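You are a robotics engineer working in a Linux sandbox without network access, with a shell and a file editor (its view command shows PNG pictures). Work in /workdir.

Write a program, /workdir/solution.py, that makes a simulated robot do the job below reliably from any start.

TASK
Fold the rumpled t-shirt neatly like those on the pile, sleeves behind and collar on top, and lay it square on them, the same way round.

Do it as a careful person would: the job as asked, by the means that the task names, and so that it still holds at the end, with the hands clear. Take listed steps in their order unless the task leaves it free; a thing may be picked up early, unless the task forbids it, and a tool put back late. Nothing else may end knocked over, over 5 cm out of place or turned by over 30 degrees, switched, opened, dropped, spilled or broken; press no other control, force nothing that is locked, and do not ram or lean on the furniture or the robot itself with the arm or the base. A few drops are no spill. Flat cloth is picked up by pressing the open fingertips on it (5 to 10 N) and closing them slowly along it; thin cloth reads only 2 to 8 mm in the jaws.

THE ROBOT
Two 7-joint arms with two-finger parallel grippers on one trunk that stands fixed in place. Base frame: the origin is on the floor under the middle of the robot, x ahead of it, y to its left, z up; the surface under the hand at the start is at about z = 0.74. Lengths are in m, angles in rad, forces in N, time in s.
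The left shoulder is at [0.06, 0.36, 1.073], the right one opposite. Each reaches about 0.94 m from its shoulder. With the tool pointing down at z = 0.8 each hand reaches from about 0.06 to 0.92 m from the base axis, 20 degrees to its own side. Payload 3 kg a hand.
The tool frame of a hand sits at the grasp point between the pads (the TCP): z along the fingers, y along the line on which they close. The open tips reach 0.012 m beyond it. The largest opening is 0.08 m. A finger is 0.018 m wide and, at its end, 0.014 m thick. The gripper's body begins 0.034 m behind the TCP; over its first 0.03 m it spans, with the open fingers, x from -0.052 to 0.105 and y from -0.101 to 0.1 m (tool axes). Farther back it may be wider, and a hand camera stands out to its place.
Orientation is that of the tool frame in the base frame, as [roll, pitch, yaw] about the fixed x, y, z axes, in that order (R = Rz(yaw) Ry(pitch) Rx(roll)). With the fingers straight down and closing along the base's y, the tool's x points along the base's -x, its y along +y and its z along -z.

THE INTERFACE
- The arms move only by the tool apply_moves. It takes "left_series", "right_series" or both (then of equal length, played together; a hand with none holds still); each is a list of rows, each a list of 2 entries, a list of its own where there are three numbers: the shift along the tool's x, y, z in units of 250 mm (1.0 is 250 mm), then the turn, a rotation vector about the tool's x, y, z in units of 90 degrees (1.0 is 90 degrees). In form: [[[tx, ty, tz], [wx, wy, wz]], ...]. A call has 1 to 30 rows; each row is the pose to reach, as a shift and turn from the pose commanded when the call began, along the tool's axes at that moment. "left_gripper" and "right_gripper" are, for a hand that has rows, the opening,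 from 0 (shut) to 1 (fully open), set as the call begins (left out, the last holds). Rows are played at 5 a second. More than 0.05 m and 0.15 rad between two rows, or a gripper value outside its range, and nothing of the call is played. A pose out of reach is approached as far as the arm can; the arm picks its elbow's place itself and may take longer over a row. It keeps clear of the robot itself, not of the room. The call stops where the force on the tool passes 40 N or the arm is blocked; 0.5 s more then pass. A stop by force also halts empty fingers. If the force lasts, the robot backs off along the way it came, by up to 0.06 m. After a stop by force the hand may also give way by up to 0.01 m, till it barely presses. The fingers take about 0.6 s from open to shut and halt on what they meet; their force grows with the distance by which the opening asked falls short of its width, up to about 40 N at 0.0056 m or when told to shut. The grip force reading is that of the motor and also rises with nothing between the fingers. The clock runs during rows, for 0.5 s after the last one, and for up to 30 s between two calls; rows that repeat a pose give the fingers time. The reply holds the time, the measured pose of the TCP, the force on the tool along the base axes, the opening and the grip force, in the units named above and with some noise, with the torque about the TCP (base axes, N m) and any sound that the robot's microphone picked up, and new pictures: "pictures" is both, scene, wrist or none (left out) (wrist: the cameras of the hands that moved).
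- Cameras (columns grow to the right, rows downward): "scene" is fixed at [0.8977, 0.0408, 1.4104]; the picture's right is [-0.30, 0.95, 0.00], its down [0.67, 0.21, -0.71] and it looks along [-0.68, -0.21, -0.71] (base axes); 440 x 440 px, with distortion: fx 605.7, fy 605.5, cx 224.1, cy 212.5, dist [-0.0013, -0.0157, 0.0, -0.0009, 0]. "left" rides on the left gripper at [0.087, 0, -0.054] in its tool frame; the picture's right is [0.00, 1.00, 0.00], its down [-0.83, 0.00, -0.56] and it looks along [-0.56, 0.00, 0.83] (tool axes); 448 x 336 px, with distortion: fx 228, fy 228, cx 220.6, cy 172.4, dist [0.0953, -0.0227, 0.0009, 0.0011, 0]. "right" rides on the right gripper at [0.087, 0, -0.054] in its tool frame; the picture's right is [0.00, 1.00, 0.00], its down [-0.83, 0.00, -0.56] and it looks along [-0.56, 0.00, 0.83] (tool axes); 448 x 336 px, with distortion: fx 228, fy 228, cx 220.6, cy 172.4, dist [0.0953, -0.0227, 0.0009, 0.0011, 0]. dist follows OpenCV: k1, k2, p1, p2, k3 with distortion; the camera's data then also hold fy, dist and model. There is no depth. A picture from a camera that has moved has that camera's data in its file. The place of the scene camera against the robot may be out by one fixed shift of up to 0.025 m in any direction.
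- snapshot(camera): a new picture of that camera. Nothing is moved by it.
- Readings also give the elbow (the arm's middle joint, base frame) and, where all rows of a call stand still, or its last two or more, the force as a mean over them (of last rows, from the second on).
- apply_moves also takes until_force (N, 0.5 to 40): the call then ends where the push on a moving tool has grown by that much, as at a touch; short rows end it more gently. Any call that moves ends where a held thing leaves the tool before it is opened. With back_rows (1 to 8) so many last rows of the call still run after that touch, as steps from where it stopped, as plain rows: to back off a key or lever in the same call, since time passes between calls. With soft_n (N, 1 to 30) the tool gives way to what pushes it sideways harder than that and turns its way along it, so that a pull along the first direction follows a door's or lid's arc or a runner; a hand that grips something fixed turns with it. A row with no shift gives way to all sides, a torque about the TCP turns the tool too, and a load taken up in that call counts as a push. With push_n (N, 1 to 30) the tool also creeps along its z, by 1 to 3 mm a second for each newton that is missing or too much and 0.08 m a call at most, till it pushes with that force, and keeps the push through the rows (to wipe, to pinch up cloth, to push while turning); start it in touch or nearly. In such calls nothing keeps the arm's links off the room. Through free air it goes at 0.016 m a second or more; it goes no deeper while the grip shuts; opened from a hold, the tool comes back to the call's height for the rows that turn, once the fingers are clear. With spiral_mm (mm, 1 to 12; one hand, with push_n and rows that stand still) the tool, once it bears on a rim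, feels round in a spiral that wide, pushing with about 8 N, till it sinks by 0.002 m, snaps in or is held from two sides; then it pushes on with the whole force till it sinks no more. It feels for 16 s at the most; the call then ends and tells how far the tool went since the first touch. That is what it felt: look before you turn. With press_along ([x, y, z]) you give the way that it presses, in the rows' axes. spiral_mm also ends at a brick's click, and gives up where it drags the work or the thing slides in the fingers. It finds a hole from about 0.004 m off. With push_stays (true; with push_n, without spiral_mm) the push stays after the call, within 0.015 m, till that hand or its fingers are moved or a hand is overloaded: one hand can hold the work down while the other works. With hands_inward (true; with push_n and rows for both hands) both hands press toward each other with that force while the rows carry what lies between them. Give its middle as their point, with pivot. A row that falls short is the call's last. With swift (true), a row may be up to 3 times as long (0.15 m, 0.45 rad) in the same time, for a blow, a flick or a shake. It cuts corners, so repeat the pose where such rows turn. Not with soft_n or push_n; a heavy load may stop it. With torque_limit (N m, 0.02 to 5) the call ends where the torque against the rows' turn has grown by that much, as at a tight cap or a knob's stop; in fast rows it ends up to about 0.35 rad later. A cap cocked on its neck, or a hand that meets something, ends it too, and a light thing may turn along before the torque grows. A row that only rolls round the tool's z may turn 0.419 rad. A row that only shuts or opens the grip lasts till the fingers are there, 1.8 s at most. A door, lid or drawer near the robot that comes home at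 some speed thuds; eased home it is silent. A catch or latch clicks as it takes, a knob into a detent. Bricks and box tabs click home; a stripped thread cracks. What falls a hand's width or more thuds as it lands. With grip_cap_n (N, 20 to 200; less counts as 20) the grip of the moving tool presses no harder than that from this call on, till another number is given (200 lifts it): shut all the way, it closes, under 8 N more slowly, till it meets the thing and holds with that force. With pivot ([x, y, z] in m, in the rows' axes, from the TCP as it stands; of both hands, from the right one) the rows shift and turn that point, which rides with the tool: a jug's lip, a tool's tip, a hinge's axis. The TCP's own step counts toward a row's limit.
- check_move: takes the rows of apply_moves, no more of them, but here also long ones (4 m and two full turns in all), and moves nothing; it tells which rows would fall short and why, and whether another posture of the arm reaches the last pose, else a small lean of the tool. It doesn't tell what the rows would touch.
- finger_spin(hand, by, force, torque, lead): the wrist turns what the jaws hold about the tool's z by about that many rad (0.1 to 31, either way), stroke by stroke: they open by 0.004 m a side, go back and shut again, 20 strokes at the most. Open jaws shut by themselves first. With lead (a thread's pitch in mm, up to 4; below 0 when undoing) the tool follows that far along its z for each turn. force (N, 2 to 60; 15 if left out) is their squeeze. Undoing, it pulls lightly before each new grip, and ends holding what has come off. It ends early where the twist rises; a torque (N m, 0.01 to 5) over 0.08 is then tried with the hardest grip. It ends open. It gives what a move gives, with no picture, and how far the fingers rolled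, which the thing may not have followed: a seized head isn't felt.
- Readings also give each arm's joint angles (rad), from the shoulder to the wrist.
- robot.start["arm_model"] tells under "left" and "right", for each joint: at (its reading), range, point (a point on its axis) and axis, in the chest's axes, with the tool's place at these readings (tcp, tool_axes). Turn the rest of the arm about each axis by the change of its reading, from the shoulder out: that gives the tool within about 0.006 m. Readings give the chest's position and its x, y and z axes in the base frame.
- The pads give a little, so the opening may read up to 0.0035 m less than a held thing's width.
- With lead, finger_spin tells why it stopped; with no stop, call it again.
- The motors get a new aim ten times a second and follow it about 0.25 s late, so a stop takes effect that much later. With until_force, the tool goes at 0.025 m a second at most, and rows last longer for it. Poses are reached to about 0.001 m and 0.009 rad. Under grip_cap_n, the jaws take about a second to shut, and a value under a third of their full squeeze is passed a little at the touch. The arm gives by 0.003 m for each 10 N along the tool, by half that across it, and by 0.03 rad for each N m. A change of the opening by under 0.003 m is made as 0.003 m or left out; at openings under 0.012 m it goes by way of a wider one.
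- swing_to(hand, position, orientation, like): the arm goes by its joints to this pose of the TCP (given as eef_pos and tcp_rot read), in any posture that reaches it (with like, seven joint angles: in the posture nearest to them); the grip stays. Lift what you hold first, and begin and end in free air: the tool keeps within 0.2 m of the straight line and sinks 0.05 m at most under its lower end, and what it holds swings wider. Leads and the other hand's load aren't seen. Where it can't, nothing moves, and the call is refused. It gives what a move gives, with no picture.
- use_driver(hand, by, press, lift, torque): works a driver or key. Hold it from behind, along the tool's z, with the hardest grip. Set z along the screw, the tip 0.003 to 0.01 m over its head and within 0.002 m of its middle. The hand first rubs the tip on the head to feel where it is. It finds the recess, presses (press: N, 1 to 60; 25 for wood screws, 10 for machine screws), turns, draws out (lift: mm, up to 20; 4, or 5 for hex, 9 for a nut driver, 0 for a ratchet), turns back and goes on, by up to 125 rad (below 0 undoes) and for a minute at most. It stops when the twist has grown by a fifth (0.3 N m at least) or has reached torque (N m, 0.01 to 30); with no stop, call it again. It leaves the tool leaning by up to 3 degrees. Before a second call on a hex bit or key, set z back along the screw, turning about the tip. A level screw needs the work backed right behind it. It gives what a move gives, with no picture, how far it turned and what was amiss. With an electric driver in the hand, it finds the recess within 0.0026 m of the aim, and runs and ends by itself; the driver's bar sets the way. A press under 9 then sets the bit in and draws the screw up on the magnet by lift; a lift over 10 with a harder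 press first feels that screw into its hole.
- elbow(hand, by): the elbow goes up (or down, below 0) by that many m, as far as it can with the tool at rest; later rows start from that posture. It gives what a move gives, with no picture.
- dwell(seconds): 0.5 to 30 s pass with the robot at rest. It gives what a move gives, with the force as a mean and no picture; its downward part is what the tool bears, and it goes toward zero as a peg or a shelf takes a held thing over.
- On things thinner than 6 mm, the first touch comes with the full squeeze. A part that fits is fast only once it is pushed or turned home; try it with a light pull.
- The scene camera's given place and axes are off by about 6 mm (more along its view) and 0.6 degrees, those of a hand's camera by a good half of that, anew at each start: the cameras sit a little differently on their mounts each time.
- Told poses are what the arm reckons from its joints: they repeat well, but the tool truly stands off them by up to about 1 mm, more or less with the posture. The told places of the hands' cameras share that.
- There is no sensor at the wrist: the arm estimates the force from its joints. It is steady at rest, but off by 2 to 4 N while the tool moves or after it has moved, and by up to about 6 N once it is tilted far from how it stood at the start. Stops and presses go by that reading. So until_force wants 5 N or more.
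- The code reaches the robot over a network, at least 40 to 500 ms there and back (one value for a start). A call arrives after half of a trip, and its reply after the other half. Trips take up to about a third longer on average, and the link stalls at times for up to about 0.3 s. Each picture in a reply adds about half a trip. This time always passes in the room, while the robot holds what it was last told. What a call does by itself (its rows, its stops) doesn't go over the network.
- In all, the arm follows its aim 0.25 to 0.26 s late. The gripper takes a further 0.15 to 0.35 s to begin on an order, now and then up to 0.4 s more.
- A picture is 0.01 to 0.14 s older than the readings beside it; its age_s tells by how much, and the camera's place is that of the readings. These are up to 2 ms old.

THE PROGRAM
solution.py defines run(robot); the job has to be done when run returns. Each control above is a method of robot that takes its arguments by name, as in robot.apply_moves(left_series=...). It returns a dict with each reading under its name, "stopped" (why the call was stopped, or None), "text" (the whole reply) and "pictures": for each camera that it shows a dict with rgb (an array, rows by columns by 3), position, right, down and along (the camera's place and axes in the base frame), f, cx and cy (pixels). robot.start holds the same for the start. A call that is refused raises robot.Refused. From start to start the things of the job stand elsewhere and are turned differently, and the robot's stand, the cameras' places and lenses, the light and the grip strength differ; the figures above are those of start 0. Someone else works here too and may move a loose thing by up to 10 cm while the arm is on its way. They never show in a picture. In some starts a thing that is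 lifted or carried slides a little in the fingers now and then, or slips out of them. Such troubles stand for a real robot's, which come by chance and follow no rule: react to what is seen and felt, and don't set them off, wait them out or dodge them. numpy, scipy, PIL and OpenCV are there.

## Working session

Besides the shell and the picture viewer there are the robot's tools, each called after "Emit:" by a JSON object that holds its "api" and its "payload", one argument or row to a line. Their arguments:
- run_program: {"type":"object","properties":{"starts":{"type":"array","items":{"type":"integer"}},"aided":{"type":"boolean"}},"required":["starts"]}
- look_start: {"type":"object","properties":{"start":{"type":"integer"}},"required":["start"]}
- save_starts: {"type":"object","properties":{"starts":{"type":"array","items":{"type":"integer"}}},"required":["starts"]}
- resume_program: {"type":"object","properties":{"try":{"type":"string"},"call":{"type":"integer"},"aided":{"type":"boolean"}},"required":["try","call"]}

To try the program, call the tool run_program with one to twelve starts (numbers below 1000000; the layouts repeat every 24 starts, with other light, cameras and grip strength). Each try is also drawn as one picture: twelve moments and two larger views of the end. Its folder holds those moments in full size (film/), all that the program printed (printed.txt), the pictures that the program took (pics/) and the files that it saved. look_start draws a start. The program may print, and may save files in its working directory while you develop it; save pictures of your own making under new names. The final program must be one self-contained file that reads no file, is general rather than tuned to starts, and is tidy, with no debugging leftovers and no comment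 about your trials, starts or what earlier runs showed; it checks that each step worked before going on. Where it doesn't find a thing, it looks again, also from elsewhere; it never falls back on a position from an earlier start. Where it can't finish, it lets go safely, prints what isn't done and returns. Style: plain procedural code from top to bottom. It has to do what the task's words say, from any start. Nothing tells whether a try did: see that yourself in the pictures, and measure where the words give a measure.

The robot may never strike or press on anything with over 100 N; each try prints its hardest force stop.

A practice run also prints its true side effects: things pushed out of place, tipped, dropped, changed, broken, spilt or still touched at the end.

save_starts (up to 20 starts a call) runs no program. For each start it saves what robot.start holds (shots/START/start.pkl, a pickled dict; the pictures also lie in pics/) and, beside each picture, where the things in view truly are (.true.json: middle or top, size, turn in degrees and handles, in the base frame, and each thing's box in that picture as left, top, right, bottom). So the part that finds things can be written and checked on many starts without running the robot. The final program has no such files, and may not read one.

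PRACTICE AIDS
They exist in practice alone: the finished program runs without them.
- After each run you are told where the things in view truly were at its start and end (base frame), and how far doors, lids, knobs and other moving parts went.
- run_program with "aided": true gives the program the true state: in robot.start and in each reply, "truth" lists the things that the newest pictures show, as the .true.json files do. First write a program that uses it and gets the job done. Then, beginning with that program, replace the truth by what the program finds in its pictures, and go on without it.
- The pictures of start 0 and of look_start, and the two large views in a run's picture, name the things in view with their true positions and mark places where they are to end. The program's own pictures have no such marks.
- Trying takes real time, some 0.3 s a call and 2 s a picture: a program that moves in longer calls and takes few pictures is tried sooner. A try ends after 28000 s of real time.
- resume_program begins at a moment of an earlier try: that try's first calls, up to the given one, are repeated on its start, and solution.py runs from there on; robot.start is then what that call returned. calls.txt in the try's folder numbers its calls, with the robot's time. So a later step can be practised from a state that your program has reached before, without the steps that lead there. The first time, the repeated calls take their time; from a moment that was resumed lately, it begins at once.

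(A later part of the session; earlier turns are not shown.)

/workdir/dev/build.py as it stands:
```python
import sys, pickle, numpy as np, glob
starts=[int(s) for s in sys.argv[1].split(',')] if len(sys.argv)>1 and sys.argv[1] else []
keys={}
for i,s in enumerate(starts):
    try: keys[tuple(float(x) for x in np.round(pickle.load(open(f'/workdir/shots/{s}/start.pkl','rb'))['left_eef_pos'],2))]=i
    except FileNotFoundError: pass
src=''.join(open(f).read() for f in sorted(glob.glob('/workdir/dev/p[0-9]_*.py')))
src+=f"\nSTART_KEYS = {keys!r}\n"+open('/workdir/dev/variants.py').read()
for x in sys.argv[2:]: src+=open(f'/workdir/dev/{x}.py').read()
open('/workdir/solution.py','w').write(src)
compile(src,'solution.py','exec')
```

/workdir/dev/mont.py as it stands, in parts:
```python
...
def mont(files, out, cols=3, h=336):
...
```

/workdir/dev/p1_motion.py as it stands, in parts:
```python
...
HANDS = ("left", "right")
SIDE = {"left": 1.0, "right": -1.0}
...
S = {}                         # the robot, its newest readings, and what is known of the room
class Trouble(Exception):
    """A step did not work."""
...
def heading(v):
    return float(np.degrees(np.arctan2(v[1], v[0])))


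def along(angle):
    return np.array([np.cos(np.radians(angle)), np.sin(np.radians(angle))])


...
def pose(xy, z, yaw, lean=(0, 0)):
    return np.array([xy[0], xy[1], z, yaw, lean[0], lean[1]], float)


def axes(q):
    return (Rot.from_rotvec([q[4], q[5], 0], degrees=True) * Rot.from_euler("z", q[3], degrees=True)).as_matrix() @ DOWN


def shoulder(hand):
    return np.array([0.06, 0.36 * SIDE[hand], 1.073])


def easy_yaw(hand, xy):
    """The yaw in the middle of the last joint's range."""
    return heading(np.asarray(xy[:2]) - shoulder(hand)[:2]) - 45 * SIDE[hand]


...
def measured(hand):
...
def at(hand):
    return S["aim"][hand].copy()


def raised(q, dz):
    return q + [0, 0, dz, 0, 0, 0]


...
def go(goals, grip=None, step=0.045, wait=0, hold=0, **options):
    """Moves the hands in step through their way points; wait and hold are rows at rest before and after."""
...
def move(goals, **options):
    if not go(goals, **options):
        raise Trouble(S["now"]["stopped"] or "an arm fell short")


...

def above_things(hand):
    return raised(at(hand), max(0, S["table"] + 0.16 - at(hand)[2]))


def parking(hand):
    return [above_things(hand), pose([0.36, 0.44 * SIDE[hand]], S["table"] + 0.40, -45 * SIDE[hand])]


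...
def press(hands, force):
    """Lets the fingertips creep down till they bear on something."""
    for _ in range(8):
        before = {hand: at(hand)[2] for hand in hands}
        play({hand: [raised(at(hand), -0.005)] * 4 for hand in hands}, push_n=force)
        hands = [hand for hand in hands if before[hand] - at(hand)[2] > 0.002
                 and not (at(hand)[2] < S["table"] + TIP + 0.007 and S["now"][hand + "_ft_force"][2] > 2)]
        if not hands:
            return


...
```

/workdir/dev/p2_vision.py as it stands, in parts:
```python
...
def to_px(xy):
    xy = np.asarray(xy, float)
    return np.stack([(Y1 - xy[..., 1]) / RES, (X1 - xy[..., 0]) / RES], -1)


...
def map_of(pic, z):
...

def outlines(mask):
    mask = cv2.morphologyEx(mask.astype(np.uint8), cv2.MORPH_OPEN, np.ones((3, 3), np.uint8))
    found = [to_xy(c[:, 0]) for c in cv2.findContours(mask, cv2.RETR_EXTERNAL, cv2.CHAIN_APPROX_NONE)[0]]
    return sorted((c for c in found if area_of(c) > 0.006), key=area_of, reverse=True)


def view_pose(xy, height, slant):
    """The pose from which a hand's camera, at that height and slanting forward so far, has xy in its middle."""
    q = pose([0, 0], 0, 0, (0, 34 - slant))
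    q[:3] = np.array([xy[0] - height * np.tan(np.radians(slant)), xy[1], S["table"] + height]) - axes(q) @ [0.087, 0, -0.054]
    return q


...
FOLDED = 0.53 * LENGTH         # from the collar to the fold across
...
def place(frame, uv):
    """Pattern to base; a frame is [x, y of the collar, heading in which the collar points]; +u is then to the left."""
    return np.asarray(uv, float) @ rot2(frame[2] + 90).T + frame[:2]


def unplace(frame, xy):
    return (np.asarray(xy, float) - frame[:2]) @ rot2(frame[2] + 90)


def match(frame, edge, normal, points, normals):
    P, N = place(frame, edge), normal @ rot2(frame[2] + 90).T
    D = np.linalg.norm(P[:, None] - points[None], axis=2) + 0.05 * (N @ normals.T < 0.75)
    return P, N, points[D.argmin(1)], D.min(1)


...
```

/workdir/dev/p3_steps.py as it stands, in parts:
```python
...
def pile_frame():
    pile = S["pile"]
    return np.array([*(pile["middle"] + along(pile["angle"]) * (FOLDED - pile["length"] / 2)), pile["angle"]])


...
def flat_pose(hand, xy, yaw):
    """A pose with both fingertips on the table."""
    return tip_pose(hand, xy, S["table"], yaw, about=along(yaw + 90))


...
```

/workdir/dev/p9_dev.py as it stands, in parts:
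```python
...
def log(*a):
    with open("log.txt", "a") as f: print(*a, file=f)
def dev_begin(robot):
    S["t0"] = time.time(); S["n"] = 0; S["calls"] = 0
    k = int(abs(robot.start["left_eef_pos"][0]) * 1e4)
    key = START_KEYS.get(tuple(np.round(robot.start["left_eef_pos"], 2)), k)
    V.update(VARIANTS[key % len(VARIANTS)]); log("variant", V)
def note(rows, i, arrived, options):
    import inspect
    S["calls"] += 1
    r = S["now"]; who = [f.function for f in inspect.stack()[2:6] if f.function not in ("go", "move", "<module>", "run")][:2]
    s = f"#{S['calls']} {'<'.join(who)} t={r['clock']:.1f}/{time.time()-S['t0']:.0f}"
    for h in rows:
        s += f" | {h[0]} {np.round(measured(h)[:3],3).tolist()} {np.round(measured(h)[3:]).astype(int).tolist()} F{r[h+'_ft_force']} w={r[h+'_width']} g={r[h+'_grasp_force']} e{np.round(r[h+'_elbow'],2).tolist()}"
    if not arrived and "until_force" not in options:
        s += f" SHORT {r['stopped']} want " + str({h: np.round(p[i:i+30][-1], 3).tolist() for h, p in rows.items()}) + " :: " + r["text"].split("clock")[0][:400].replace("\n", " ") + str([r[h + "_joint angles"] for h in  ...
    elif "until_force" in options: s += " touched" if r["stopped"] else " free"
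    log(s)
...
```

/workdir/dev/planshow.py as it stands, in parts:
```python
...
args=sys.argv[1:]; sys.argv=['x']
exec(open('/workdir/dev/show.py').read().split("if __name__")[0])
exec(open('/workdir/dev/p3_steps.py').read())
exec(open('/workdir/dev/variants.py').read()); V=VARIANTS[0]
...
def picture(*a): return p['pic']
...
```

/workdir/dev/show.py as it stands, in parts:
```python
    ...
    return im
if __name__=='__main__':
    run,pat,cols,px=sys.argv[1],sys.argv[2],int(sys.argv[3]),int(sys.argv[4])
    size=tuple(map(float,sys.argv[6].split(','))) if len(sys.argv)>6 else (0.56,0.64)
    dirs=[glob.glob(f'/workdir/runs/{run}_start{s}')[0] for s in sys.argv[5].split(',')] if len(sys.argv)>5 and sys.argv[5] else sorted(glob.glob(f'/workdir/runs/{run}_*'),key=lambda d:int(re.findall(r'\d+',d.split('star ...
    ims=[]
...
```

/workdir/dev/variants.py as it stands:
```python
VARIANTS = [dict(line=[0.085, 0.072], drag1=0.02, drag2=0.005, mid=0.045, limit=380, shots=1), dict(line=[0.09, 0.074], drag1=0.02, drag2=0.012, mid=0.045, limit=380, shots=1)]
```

View /workdir/tmp/m.png

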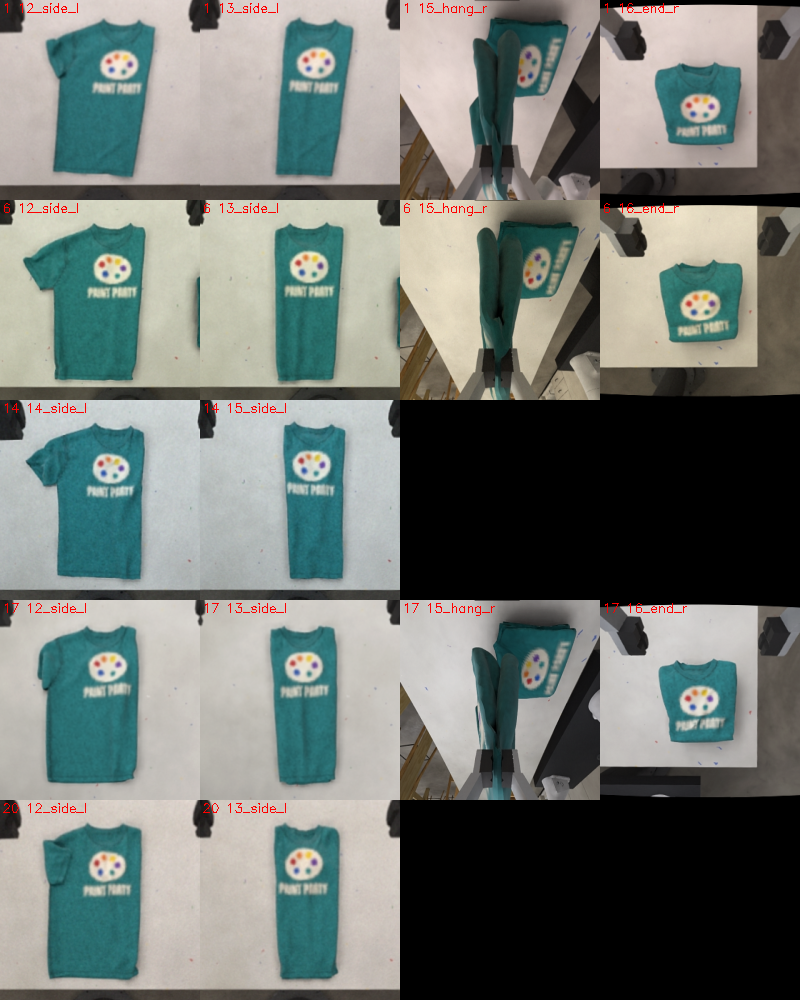

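```bash
cd /workdir && cat > dev/endshow.py <<'E'
import sys,glob,pickle,re
args=sys.argv[1:]; sys.argv=['x']
exec(open('/workdir/dev/show.py').read().split("if __name__")[0])
exec(open('/workdir/dev/p3_steps.py').read())
ims=[]
def corners(d):
    for t in d['truth'] or []:
        if 'folded' not in t['name'] and 'shirt' in t['name']:
            return t
for run in args[0].split(','):
  for dd in sorted(glob.glob(f'/workdir/runs/{run}_*'),key=lambda d:int(re.findall(r'\d+',d.split('start')[-1])[0])):
    for f in sorted(glob.glob(dd+'/*_end_*.pkl')):
        d=pickle.load(open(f,'rb')); S.update(d['S']); pf=pile_frame()
        top=map_of(d['pic'],S['pile']['top']+0.015)
        k=3; c=to_px(S['pile']['middle']).astype(int)
        im=cv2.resize(top[c[1]-75:c[1]+75,c[0]-72:c[0]+72],None,fx=k,fy=k,interpolation=cv2.INTER_CUBIC)
        im=np.clip(im*(235/max(np.percentile(im,85),60)),0,255).astype(np.uint8)[:,:,::-1].copy()
        P=lambda xy:((to_px(xy)-c+[72,75]+0.5)*k).astype(np.int32)
        cv2.polylines(im,[P(place(pf,[[-.0945,0],[.0945,0],[.0945,FOLDED],[-.0945,FOLDED]]))],True,(0,0,255),1)
        cv2.putText(im,dd.split('/')[-1].replace('start',''),(2,22),0,0.8,(0,0,255),2)
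        ims.append(cv2.resize(im,None,fx=int(args[2])/450,fy=int(args[2])/450,interpolation=cv2.INTER_AREA))
        if len(args)>3:
            for g in sorted(glob.glob(dd+'/*.pkl')):
                if re.search('hang|end',g):
                    t=corners(pickle.load(open(g,'rb')))
                    if t:
                        key=[k for k in t if 'corner' in k][0]
                        pts=np.array(t[key]); print(g.split('runs/')[1][:-4],[(*np.round(unplace(pf,p[:2])*1000).astype(int).tolist(),int(p[2]*1000)) for p in pts])
            print('   ',[l.strip()[-130:] for l in open(dd+'/log.txt') if l.startswith('strip')][-1:])
mont(ims,'/workdir/tmp/m.png',int(args[1]),int(args[2]))
E
python3 -c "
import pickle;d=pickle.load(open('/workdir/runs/018_start1/15_hang_r.pkl','rb'));print(d['truth'])" | cut -c1-700; python3 dev/endshow.py 017,018 4 330 v
```

```text
[{'name': 'teal t-shirt', 'centre': [0.665, -0.438, 0.953], 'corners': [[0.713, -0.524, 0.858], [0.735, -0.362, 0.88], [0.646, -0.357, 0.858], [0.621, -0.527, 0.862]], 'top_z': 1.064, 'own_corners': [[0.663, -0.388, 0.852], [0.657, -0.508, 0.85], [0.637, -0.426, 0.887], [0.657, -0.435, 0.882]], 'lies_open': 0.11, 'neck': [0.671, -0.427, 0.84]}, {'name': 'folded teal t-shirt', 'centre': [0.587, -0.442, 0.792], 'size': [0.189, 0.229, 0.021], 'yaw': -90.0, 'tilt': 0, 'foot_top_z': [0.782, 0.802]}, {'name': 'folded teal t-shirt', 'centre': [0.6, -0.443, 0.771], 'size': [0.189, 0.229, 0.021], 'yaw': -89.0, 'tilt': 0, 'foot_top_z': [0.758, 0.783]}, {'name': 'folded teal t-shirt', 'centre': [0.591,
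017_start1/15_hang_r [(-71, 38, 1052), (56, -34, 891), (97, 43, 1034), (-2, 122, 878)]
017_start1/16_end_r [(-71, 237, 828), (-83, 45, 810), (108, 45, 820), (99, 235, 816)]
    ['strip [0.816 0.021 6.609] neck off -0.001 misfit 0.0023 v [-0.     0.431] print at [-0.004  0.144]']
017_start5/14_hang_r [(-104, 62, 869), (-97, -23, 848), (101, -21, 877), (89, 43, 876)]
017_start5/15_end_r [(-97, 225, 814), (-107, 22, 817), (113, 52, 804), (85, 226, 815)]
    ['strip [ 7.530e-01 -1.800e-02 -2.406e+01] neck off 0.007 misfit 0.002 v [-0.004  0.429] print at [-0.009  0.135]']
017_start11/13_hang_r [(-84, 46, 923), (-85, -18, 844), (84, -25, 894), (81, 50, 858)]
017_start11/14_end_r [(-89, 224, 815), (-104, 24, 810), (99, 25, 803), (94, 209, 802)]
    ['strip [ 0.755  0.161 -5.038] neck off -0.001 misfit 0.0021 v [0.    0.439] print at [-0.005  0.137]']
017_start17/14_hang_r [(-92, 45, 863), (-87, -16, 891), (80, -26, 971), (74, 55, 871)]
017_start17/15_end_r [(-88, 230, 824), (-118, 53, 758), (118, 59, 788), (93, 241, 813)]
    ['strip [ 0.772 -0.009 -2.559] neck off -0.006 misfit 0.0028 v [-0.     0.439] print at [-0.004  0.148]']
017_start20/19_hang_r [(-84, -17, 888), (81, -41, 863), (98, 18, 1049), (-72, 55, 876)]
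017_start20/20_end_r [(-89, 226, 818), (-109, 42, 803), (113, 24, 810), (99, 232, 825)]
    ['strip [0.761 0.006 0.287] neck off -0.018 misfit 0.0023 v [0.002 0.434] print at [0.009 0.142]']
018_start1/15_hang_r [(-86, -7, 858), (76, -32, 880), (83, 57, 858), (-87, 85, 862)]
018_start1/16_end_r [(-87, 233, 821), (-109, 33, 819), (115, 44, 820), (86, 231, 813)]
    ['.001  0.143] 1.09 [[-91, -90, -87, -87, -85, -84, -84, -84, -84, -81, -80, -77], [89, 90, 89, 87, 85, 86, 85, 84, 83, 82, 78, 77]]']
018_start6/15_hang_r [(-99, -22, 856), (81, -44, 875), (69, 59, 854), (-85, 59, 859)]
018_start6/16_end_r [(-90, 225, 819), (-113, 29, 810), (115, 46, 806), (81, 230, 811)]
    ['.003  0.142] 1.04 [[-92, -90, -89, -88, -87, -84, -85, -84, -83, -82, -81, -79], [92, 91, 90, 87, 86, 85, 84, 83, 83, 82, 81, 80]]']
018_start17/15_hang_r [(-75, -39, 864), (75, -45, 881), (73, 61, 876), (-61, 59, 873)]
018_start17/16_end_r [(-84, 228, 820), (-93, 25, 822), (114, 28, 812), (84, 228, 826)]
    ['0.002 0.134] 1.11 [[-88, -87, -86, -85, -86, -84, -83, -82, -79, -80, -79, -76], [89, 88, 85, 84, 85, 84, 83, 81, 80, 79, 78, 79]]']
```

View /workdir/tmp/m.png

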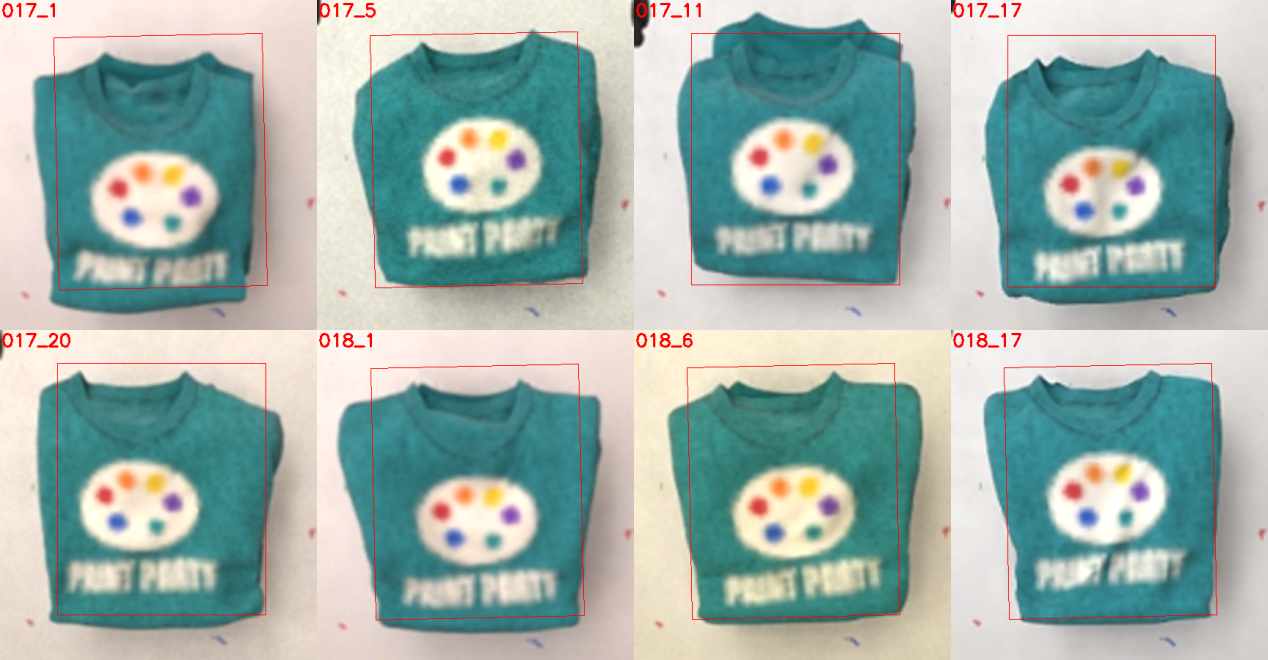

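```bash
cd /workdir && python3 - <<'E'
p='dev/p2_vision.py'; s=open(p).read()
s=s.replace('''def outlines(mask):
    mask = cv2.morphologyEx(mask.astype(np.uint8), cv2.MORPH_OPEN, np.ones((3, 3), np.uint8))
''','''def outlines(mask):
    """The outlines of the dyed patches, largest first; gaps where a print runs over an edge are bridged."""
    mask = cv2.morphologyEx(mask.astype(np.uint8), cv2.MORPH_OPEN, np.ones((3, 3), np.uint8))
    mask = cv2.morphologyEx(mask, cv2.MORPH_CLOSE, cv2.getStructuringElement(cv2.MORPH_ELLIPSE, (17, 17)))
''')
open(p,'w').write(s)
E
python3 - <<'E'
import glob,re
for run in ('017','018'):
    out=[]
    for d in sorted(glob.glob(f'/workdir/runs/{run}_*')):
        L=open(d+'/log.txt').read().split('\n'); last=None; ns=[]
        for l in L:
            if l.startswith('== ') or l.startswith('TROUB'): last=l
            m=re.match(r'#\d+ pic (\d+)_laid',l)
            if m and last=='== untangle': ns.append(m.group(1)); last=None
        if ns: out.append(d.split('start')[-1]+':'+'+'.join(ns))
    print(run,','.join(out))
E
```

```text
017 1:06,11:06,13:07+15,14:06,17:06+09,18:06,20:07,3:10,4:06+14,5:06,6:06
018 0:06+13,1:09,13:07,14:06+12,17:07,18:09+16,20:09,3:06,4:06+16,5:06,6:06
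```

```bash
cd /workdir && python3 dev/planshow.py 017 1:06,11:06,13:07+15,14:06,17:06+09,18:06,20:07,3:10,4:06+14,5:06,6:06 7 200 && cp tmp/m.png tmp/a.png && python3 dev/planshow.py 018 0:06+13,1:09,13:07,14:06+12,17:07,18:09+16,20:09,3:06,4:06+16,5:06 7 200 && python3 -c "
import cv2,numpy as np
cv2.imwrite('/workdir/tmp/m.png',np.vstack([cv2.imread('/workdir/tmp/a.png'),cv2.imread('/workdir/tmp/m.png')]))"
```

```text
(no output)
```

View /workdir/tmp/m.png

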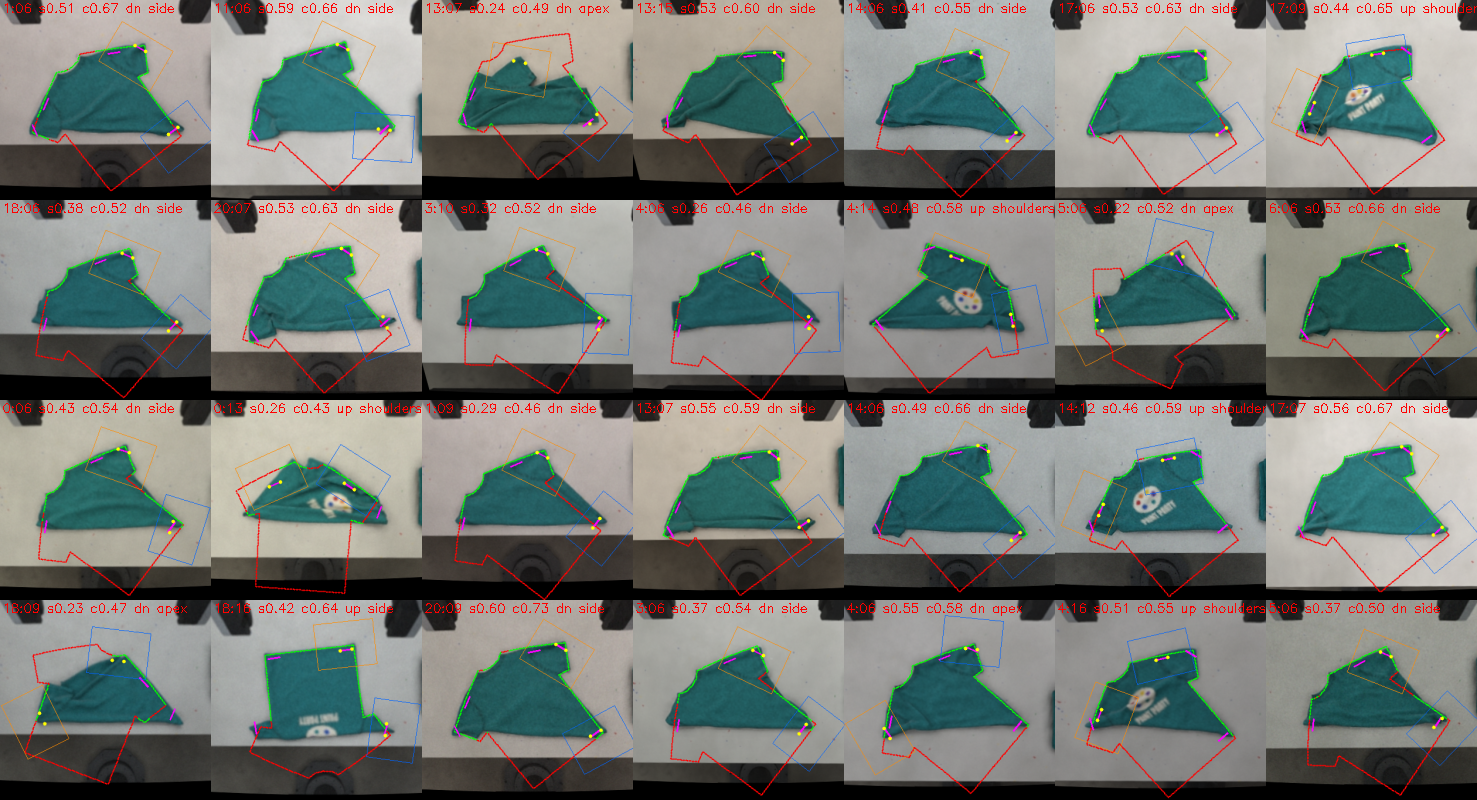

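```bash
cd /workdir && python3 - <<'E'
p='dev/p1_motion.py'; s=open(p).read()
s=s.replace('''def above_things(hand):''','''def swing(hand, q):
    """Takes an empty hand to the pose by its joints, into the plain posture: elbow up, and no joint wound round."""
    out = np.radians(heading(q[:2] - shoulder(hand)[:2]))
    plain = [-SIDE[hand] * out, 0.3, 0, 2.0, 0, 0.8, SIDE[hand] * np.radians(q[3] - easy_yaw(hand, q)) - np.pi / 4]
    try:
        S["now"] = S["robot"].swing_to(hand=hand, position=q[:3].tolist(), like=[float(angle) for angle in plain],
                                       orientation=Rot.from_matrix(axes(q)).as_euler("xyz").tolist())
    except S["robot"].Refused as refusal:
        log("REFUSED", hand, np.round(q, 2), str(refusal)[:300])  #DEV
        return move({hand: q})
    S["aim"][hand] = measured(hand)
    note({hand: [q]}, 0, not S["now"]["stopped"], {})  #DEV
    if S["now"]["stopped"]:
        raise Trouble(S["now"]["stopped"])


def above_things(hand):''')
s=s.replace("pose([0.36, 0.44 * SIDE[hand]], S[\"table\"] + 0.40","pose([0.36, 0.62 * SIDE[hand]], S[\"table\"] + 0.40")
s=s.replace("[raised(at(hand), -0.005)] * 4","[raised(at(hand), -0.001)] * 6")
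open(p,'w').write(s)
p='dev/p9_dev.py'; s=open(p).read()
s=s.replace("e{np.round(r[h+'_elbow'],2).tolist()}","j{np.round(r[h+'_joint angles'],1).tolist()}")
open(p,'w').write(s)
E
cat > dev/x_swing.py <<'E'

def run(robot):
    S.update(robot=robot, now=robot.start, table=0.74)
    S["aim"] = {hand: measured(hand) for hand in HANDS}
    dev_begin(robot)
    go({h: parking(h) for h in HANDS})
    for h in HANDS:
        swing(h, pose([0.42, 0.5 * SIDE[h]], 1.25, 60 * SIDE[h], 65 * along(-90 + 75 * SIDE[h]))); picture(h, "raw")
        swing(h, parking(h)[1])
    swing("left", view_pose([0.55, 0.1], 0.56, 14))
    for l, r in (((0.42, 0.06, 35), (0.63, 0.07, 95)), ((0.38, 0.25, 0), (0.38, 0.0, 0)), ((0.75, 0.1, -180), (0.38, 0.1, 0)), ((0.38, 0.25, 0), (0.75, 0.25, 180))):
        for h, p in (("left", l), ("right", r)):
            try: swing(h, raised(flat_pose(h, p[:2], p[2]), 0.2))
            except Trouble as e: log("T", e)
        go({"left": [above_things("left"), view_pose([0.55, 0.1], 0.56, 14)], "right": parking("right")})
E
python3 dev/build.py "" x_swing
```

```text
(no output)
```

Emit:
{"api": "run_program", "payload": {
  "starts": [11],
  "aided": true
}}

```text
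start 11: the program ran to its end; ended at 80 s after 21 calls; force stops 0; side effects: none; picture: runs/019_start11/film.png
truly, at the start (base frame, m): teal t-shirt middle [0.544, 0.29, 0.77], its own corners (two of the hem, then the upper outer ends) [[0.511, 0.304, 0.741], [0.525, 0.361, 0.742], [0.503, 0.326, 0.763], [0.578, 0.286, 0.741]], the middle of its top edge [0.583, 0.35, 0.743], 21% lying open; folded teal t-shirt middle [0.437, -0.192, 0.792], turned -90.0 degrees; folded teal t-shirt middle [0.45, -0.193, 0.771], turned -89.0 degrees; folded teal t-shirt middle [0.441, -0.19, 0.75], turned -91.0 degrees
truly, at the end (base frame, m): teal t-shirt middle [0.544, 0.29, 0.77], its own corners (two of the hem, then the upper outer ends) [[0.511, 0.304, 0.741], [0.525, 0.361, 0.742], [0.503, 0.326, 0.763], [0.578, 0.286, 0.741]], the middle of its top edge [0.583, 0.35, 0.743], 21% lying open
```

```bash
cd /workdir && cut -c1-330 runs/019_start11/log.txt | sed 's/F\[[^]]*\] w=[0-9.]* g=[0-9.]*//g'; python3 dev/show.py 019 raw 2 330 11 0.48,0.64
```

```text
variant {'line': [0.09, 0.074], 'drag1': 0.02, 'drag2': 0.012, 'mid': 0.045, 'limit': 380, 'shots': 1}
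#1 _run_code t=3.7/6 | l [0.36, 0.62, 1.14] [-45, 0, 0]  j[-0.4, -0.5, -0.2, 2.4, -0.1, 1.3, -1.4] | r [0.36, -0.62, 1.14] [45, 0, 0]  j[0.2, -0.7, -0.7, 2.4, -0.5, 1.4, -1.1]
#2 _run_code<_run_module_as_main t=8.3/13 | l [0.421, 0.5, 1.25] [60, 63, -17]  j[-0.3, -0.8, 0.2, 2.6, -1.0, 1.1, 1.3]
#3 pic 01_raw_l
#4 _run_code<_run_module_as_main t=13.4/27 | l [0.36, 0.62, 1.14] [-45, 0, 0]  j[-0.7, -0.5, -0.0, 2.4, -0.0, 1.2, -1.5]
#5 _run_code<_run_module_as_main t=17.7/35 | r [0.419, -0.5, 1.25] [-60, -63, -17]  j[-0.3, -0.8, 0.2, 2.6, -1.0, 1.1, 1.3]
#6 pic 02_raw_r
#7 _run_code<_run_module_as_main t=22.8/45 | r [0.36, -0.62, 1.14] [45, 0, 0]  j[-0.7, -0.5, -0.0, 2.4, -0.0, 1.3, -1.5]
#8 _run_code<_run_module_as_main t=26.4/52 | l [0.474, 0.1, 1.22] [0, 0, 20]  j[0.4, -0.0, 0.1, 1.7, 0.2, 1.8, 0.5]
#9 _run_code<_run_module_as_main t=28.8/56 | l [0.42, 0.06, 0.952] [35, 0, 0]  j[0.5, -0.1, 0.2, 2.5, 0.0, 0.7, 1.3]
REFUSED right [6.3e-01 7.0e-02 9.5e-01 9.5e+01 0.0e+00 0.0e+00] it found no way there; nothing moved
#10 swing t=35.8/70 | r [0.618, 0.047, 0.958] [94, 0, 0]  j[2.9, -1.3, -1.6, 1.5, -1.3, 1.6, -0.4] SHORT None want {'right': [0.63, 0.07, 0.952, 95.0, 0.0, 0.0]} :: [[0.468, -0.054, 0.227, 2.471, 0.023, 0.728, 1.286], [2.859, -1.314, -1.607, 1.499, -1.312, 1.557, -0.422]]
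T an arm fell short
#11 _run_code t=40.9/79 | l [0.472, 0.099, 1.22] [0, 0, 20]  j[0.4, -0.0, 0.1, 1.7, 0.2, 1.8, 0.5] | r [0.36, -0.619, 1.137] [45, 0, 0]  j[0.9, -1.4, -0.9, 2.3, -1.0, 1.9, -0.6]
#12 _run_code<_run_module_as_main t=43.8/85 | l [0.38, 0.25, 0.952] [0, 0, 0]  j[-0.2, -0.5, 0.7, 2.9, 0.5, 0.8, -0.0]
#13 _run_code<_run_module_as_main t=47.7/92 | r [0.38, 0.0, 0.952] [0, 0, 0]  j[0.9, -0.0, -0.0, 2.4, -0.0, 0.7, 0.8]
#14 _run_code t=51.9/100 | l [0.473, 0.101, 1.22] [0, 0, 20]  j[-0.3, -0.0, 0.8, 1.7, 0.2, 1.8, 0.5] | r [0.36, -0.621, 1.14] [45, 0, 0]  j[0.4, -0.9, -0.9, 2.4, -0.6, 1.5, -0.9]
#15 _run_code<_run_module_as_main t=57.2/108 | l [0.75, 0.1, 0.952] [-180, 0, 0]  j[0.3, 0.7, 0.1, 1.3, -0.0, 1.1, -2.8]
#16 _run_code<_run_module_as_main t=60.8/114 | r [0.379, 0.101, 0.952] [0, 0, 0]  j[0.9, 0.2, 0.0, 2.2, -0.0, 0.8, 1.0]
#17 _run_code t=66.3/122 | l [0.474, 0.1, 1.219] [0, 0, 20]  j[0.6, -0.0, -0.1, 1.7, 0.2, 1.8, 0.5] | r [0.358, -0.621, 1.14] [45, 0, 0]  j[0.4, -0.9, -0.9, 2.4, -0.6, 1.5, -0.9]
#18 _run_code<_run_module_as_main t=69.2/127 | l [0.38, 0.25, 0.952] [0, 0, 0]  j[-0.2, -0.5, 0.6, 2.9, 0.5, 0.8, -0.0]
#19 _run_code<_run_module_as_main t=73.8/133 | r [0.739, 0.25, 0.944] [180, 0, -68]  j[1.0, 1.3, -0.5, 0.6, -0.8, 0.6, -1.5]
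#20 _run_code t=79.4/143 | l [0.474, 0.099, 1.22] [0, 0, 20]  j[-0.3, -0.0, 0.8, 1.7, 0.2, 1.8, 0.5] | r [0.363, -0.62, 1.143] [45, 0, 0]  j[0.5, -1.0, -0.9, 2.3, -0.7, 1.5, -0.9]
```

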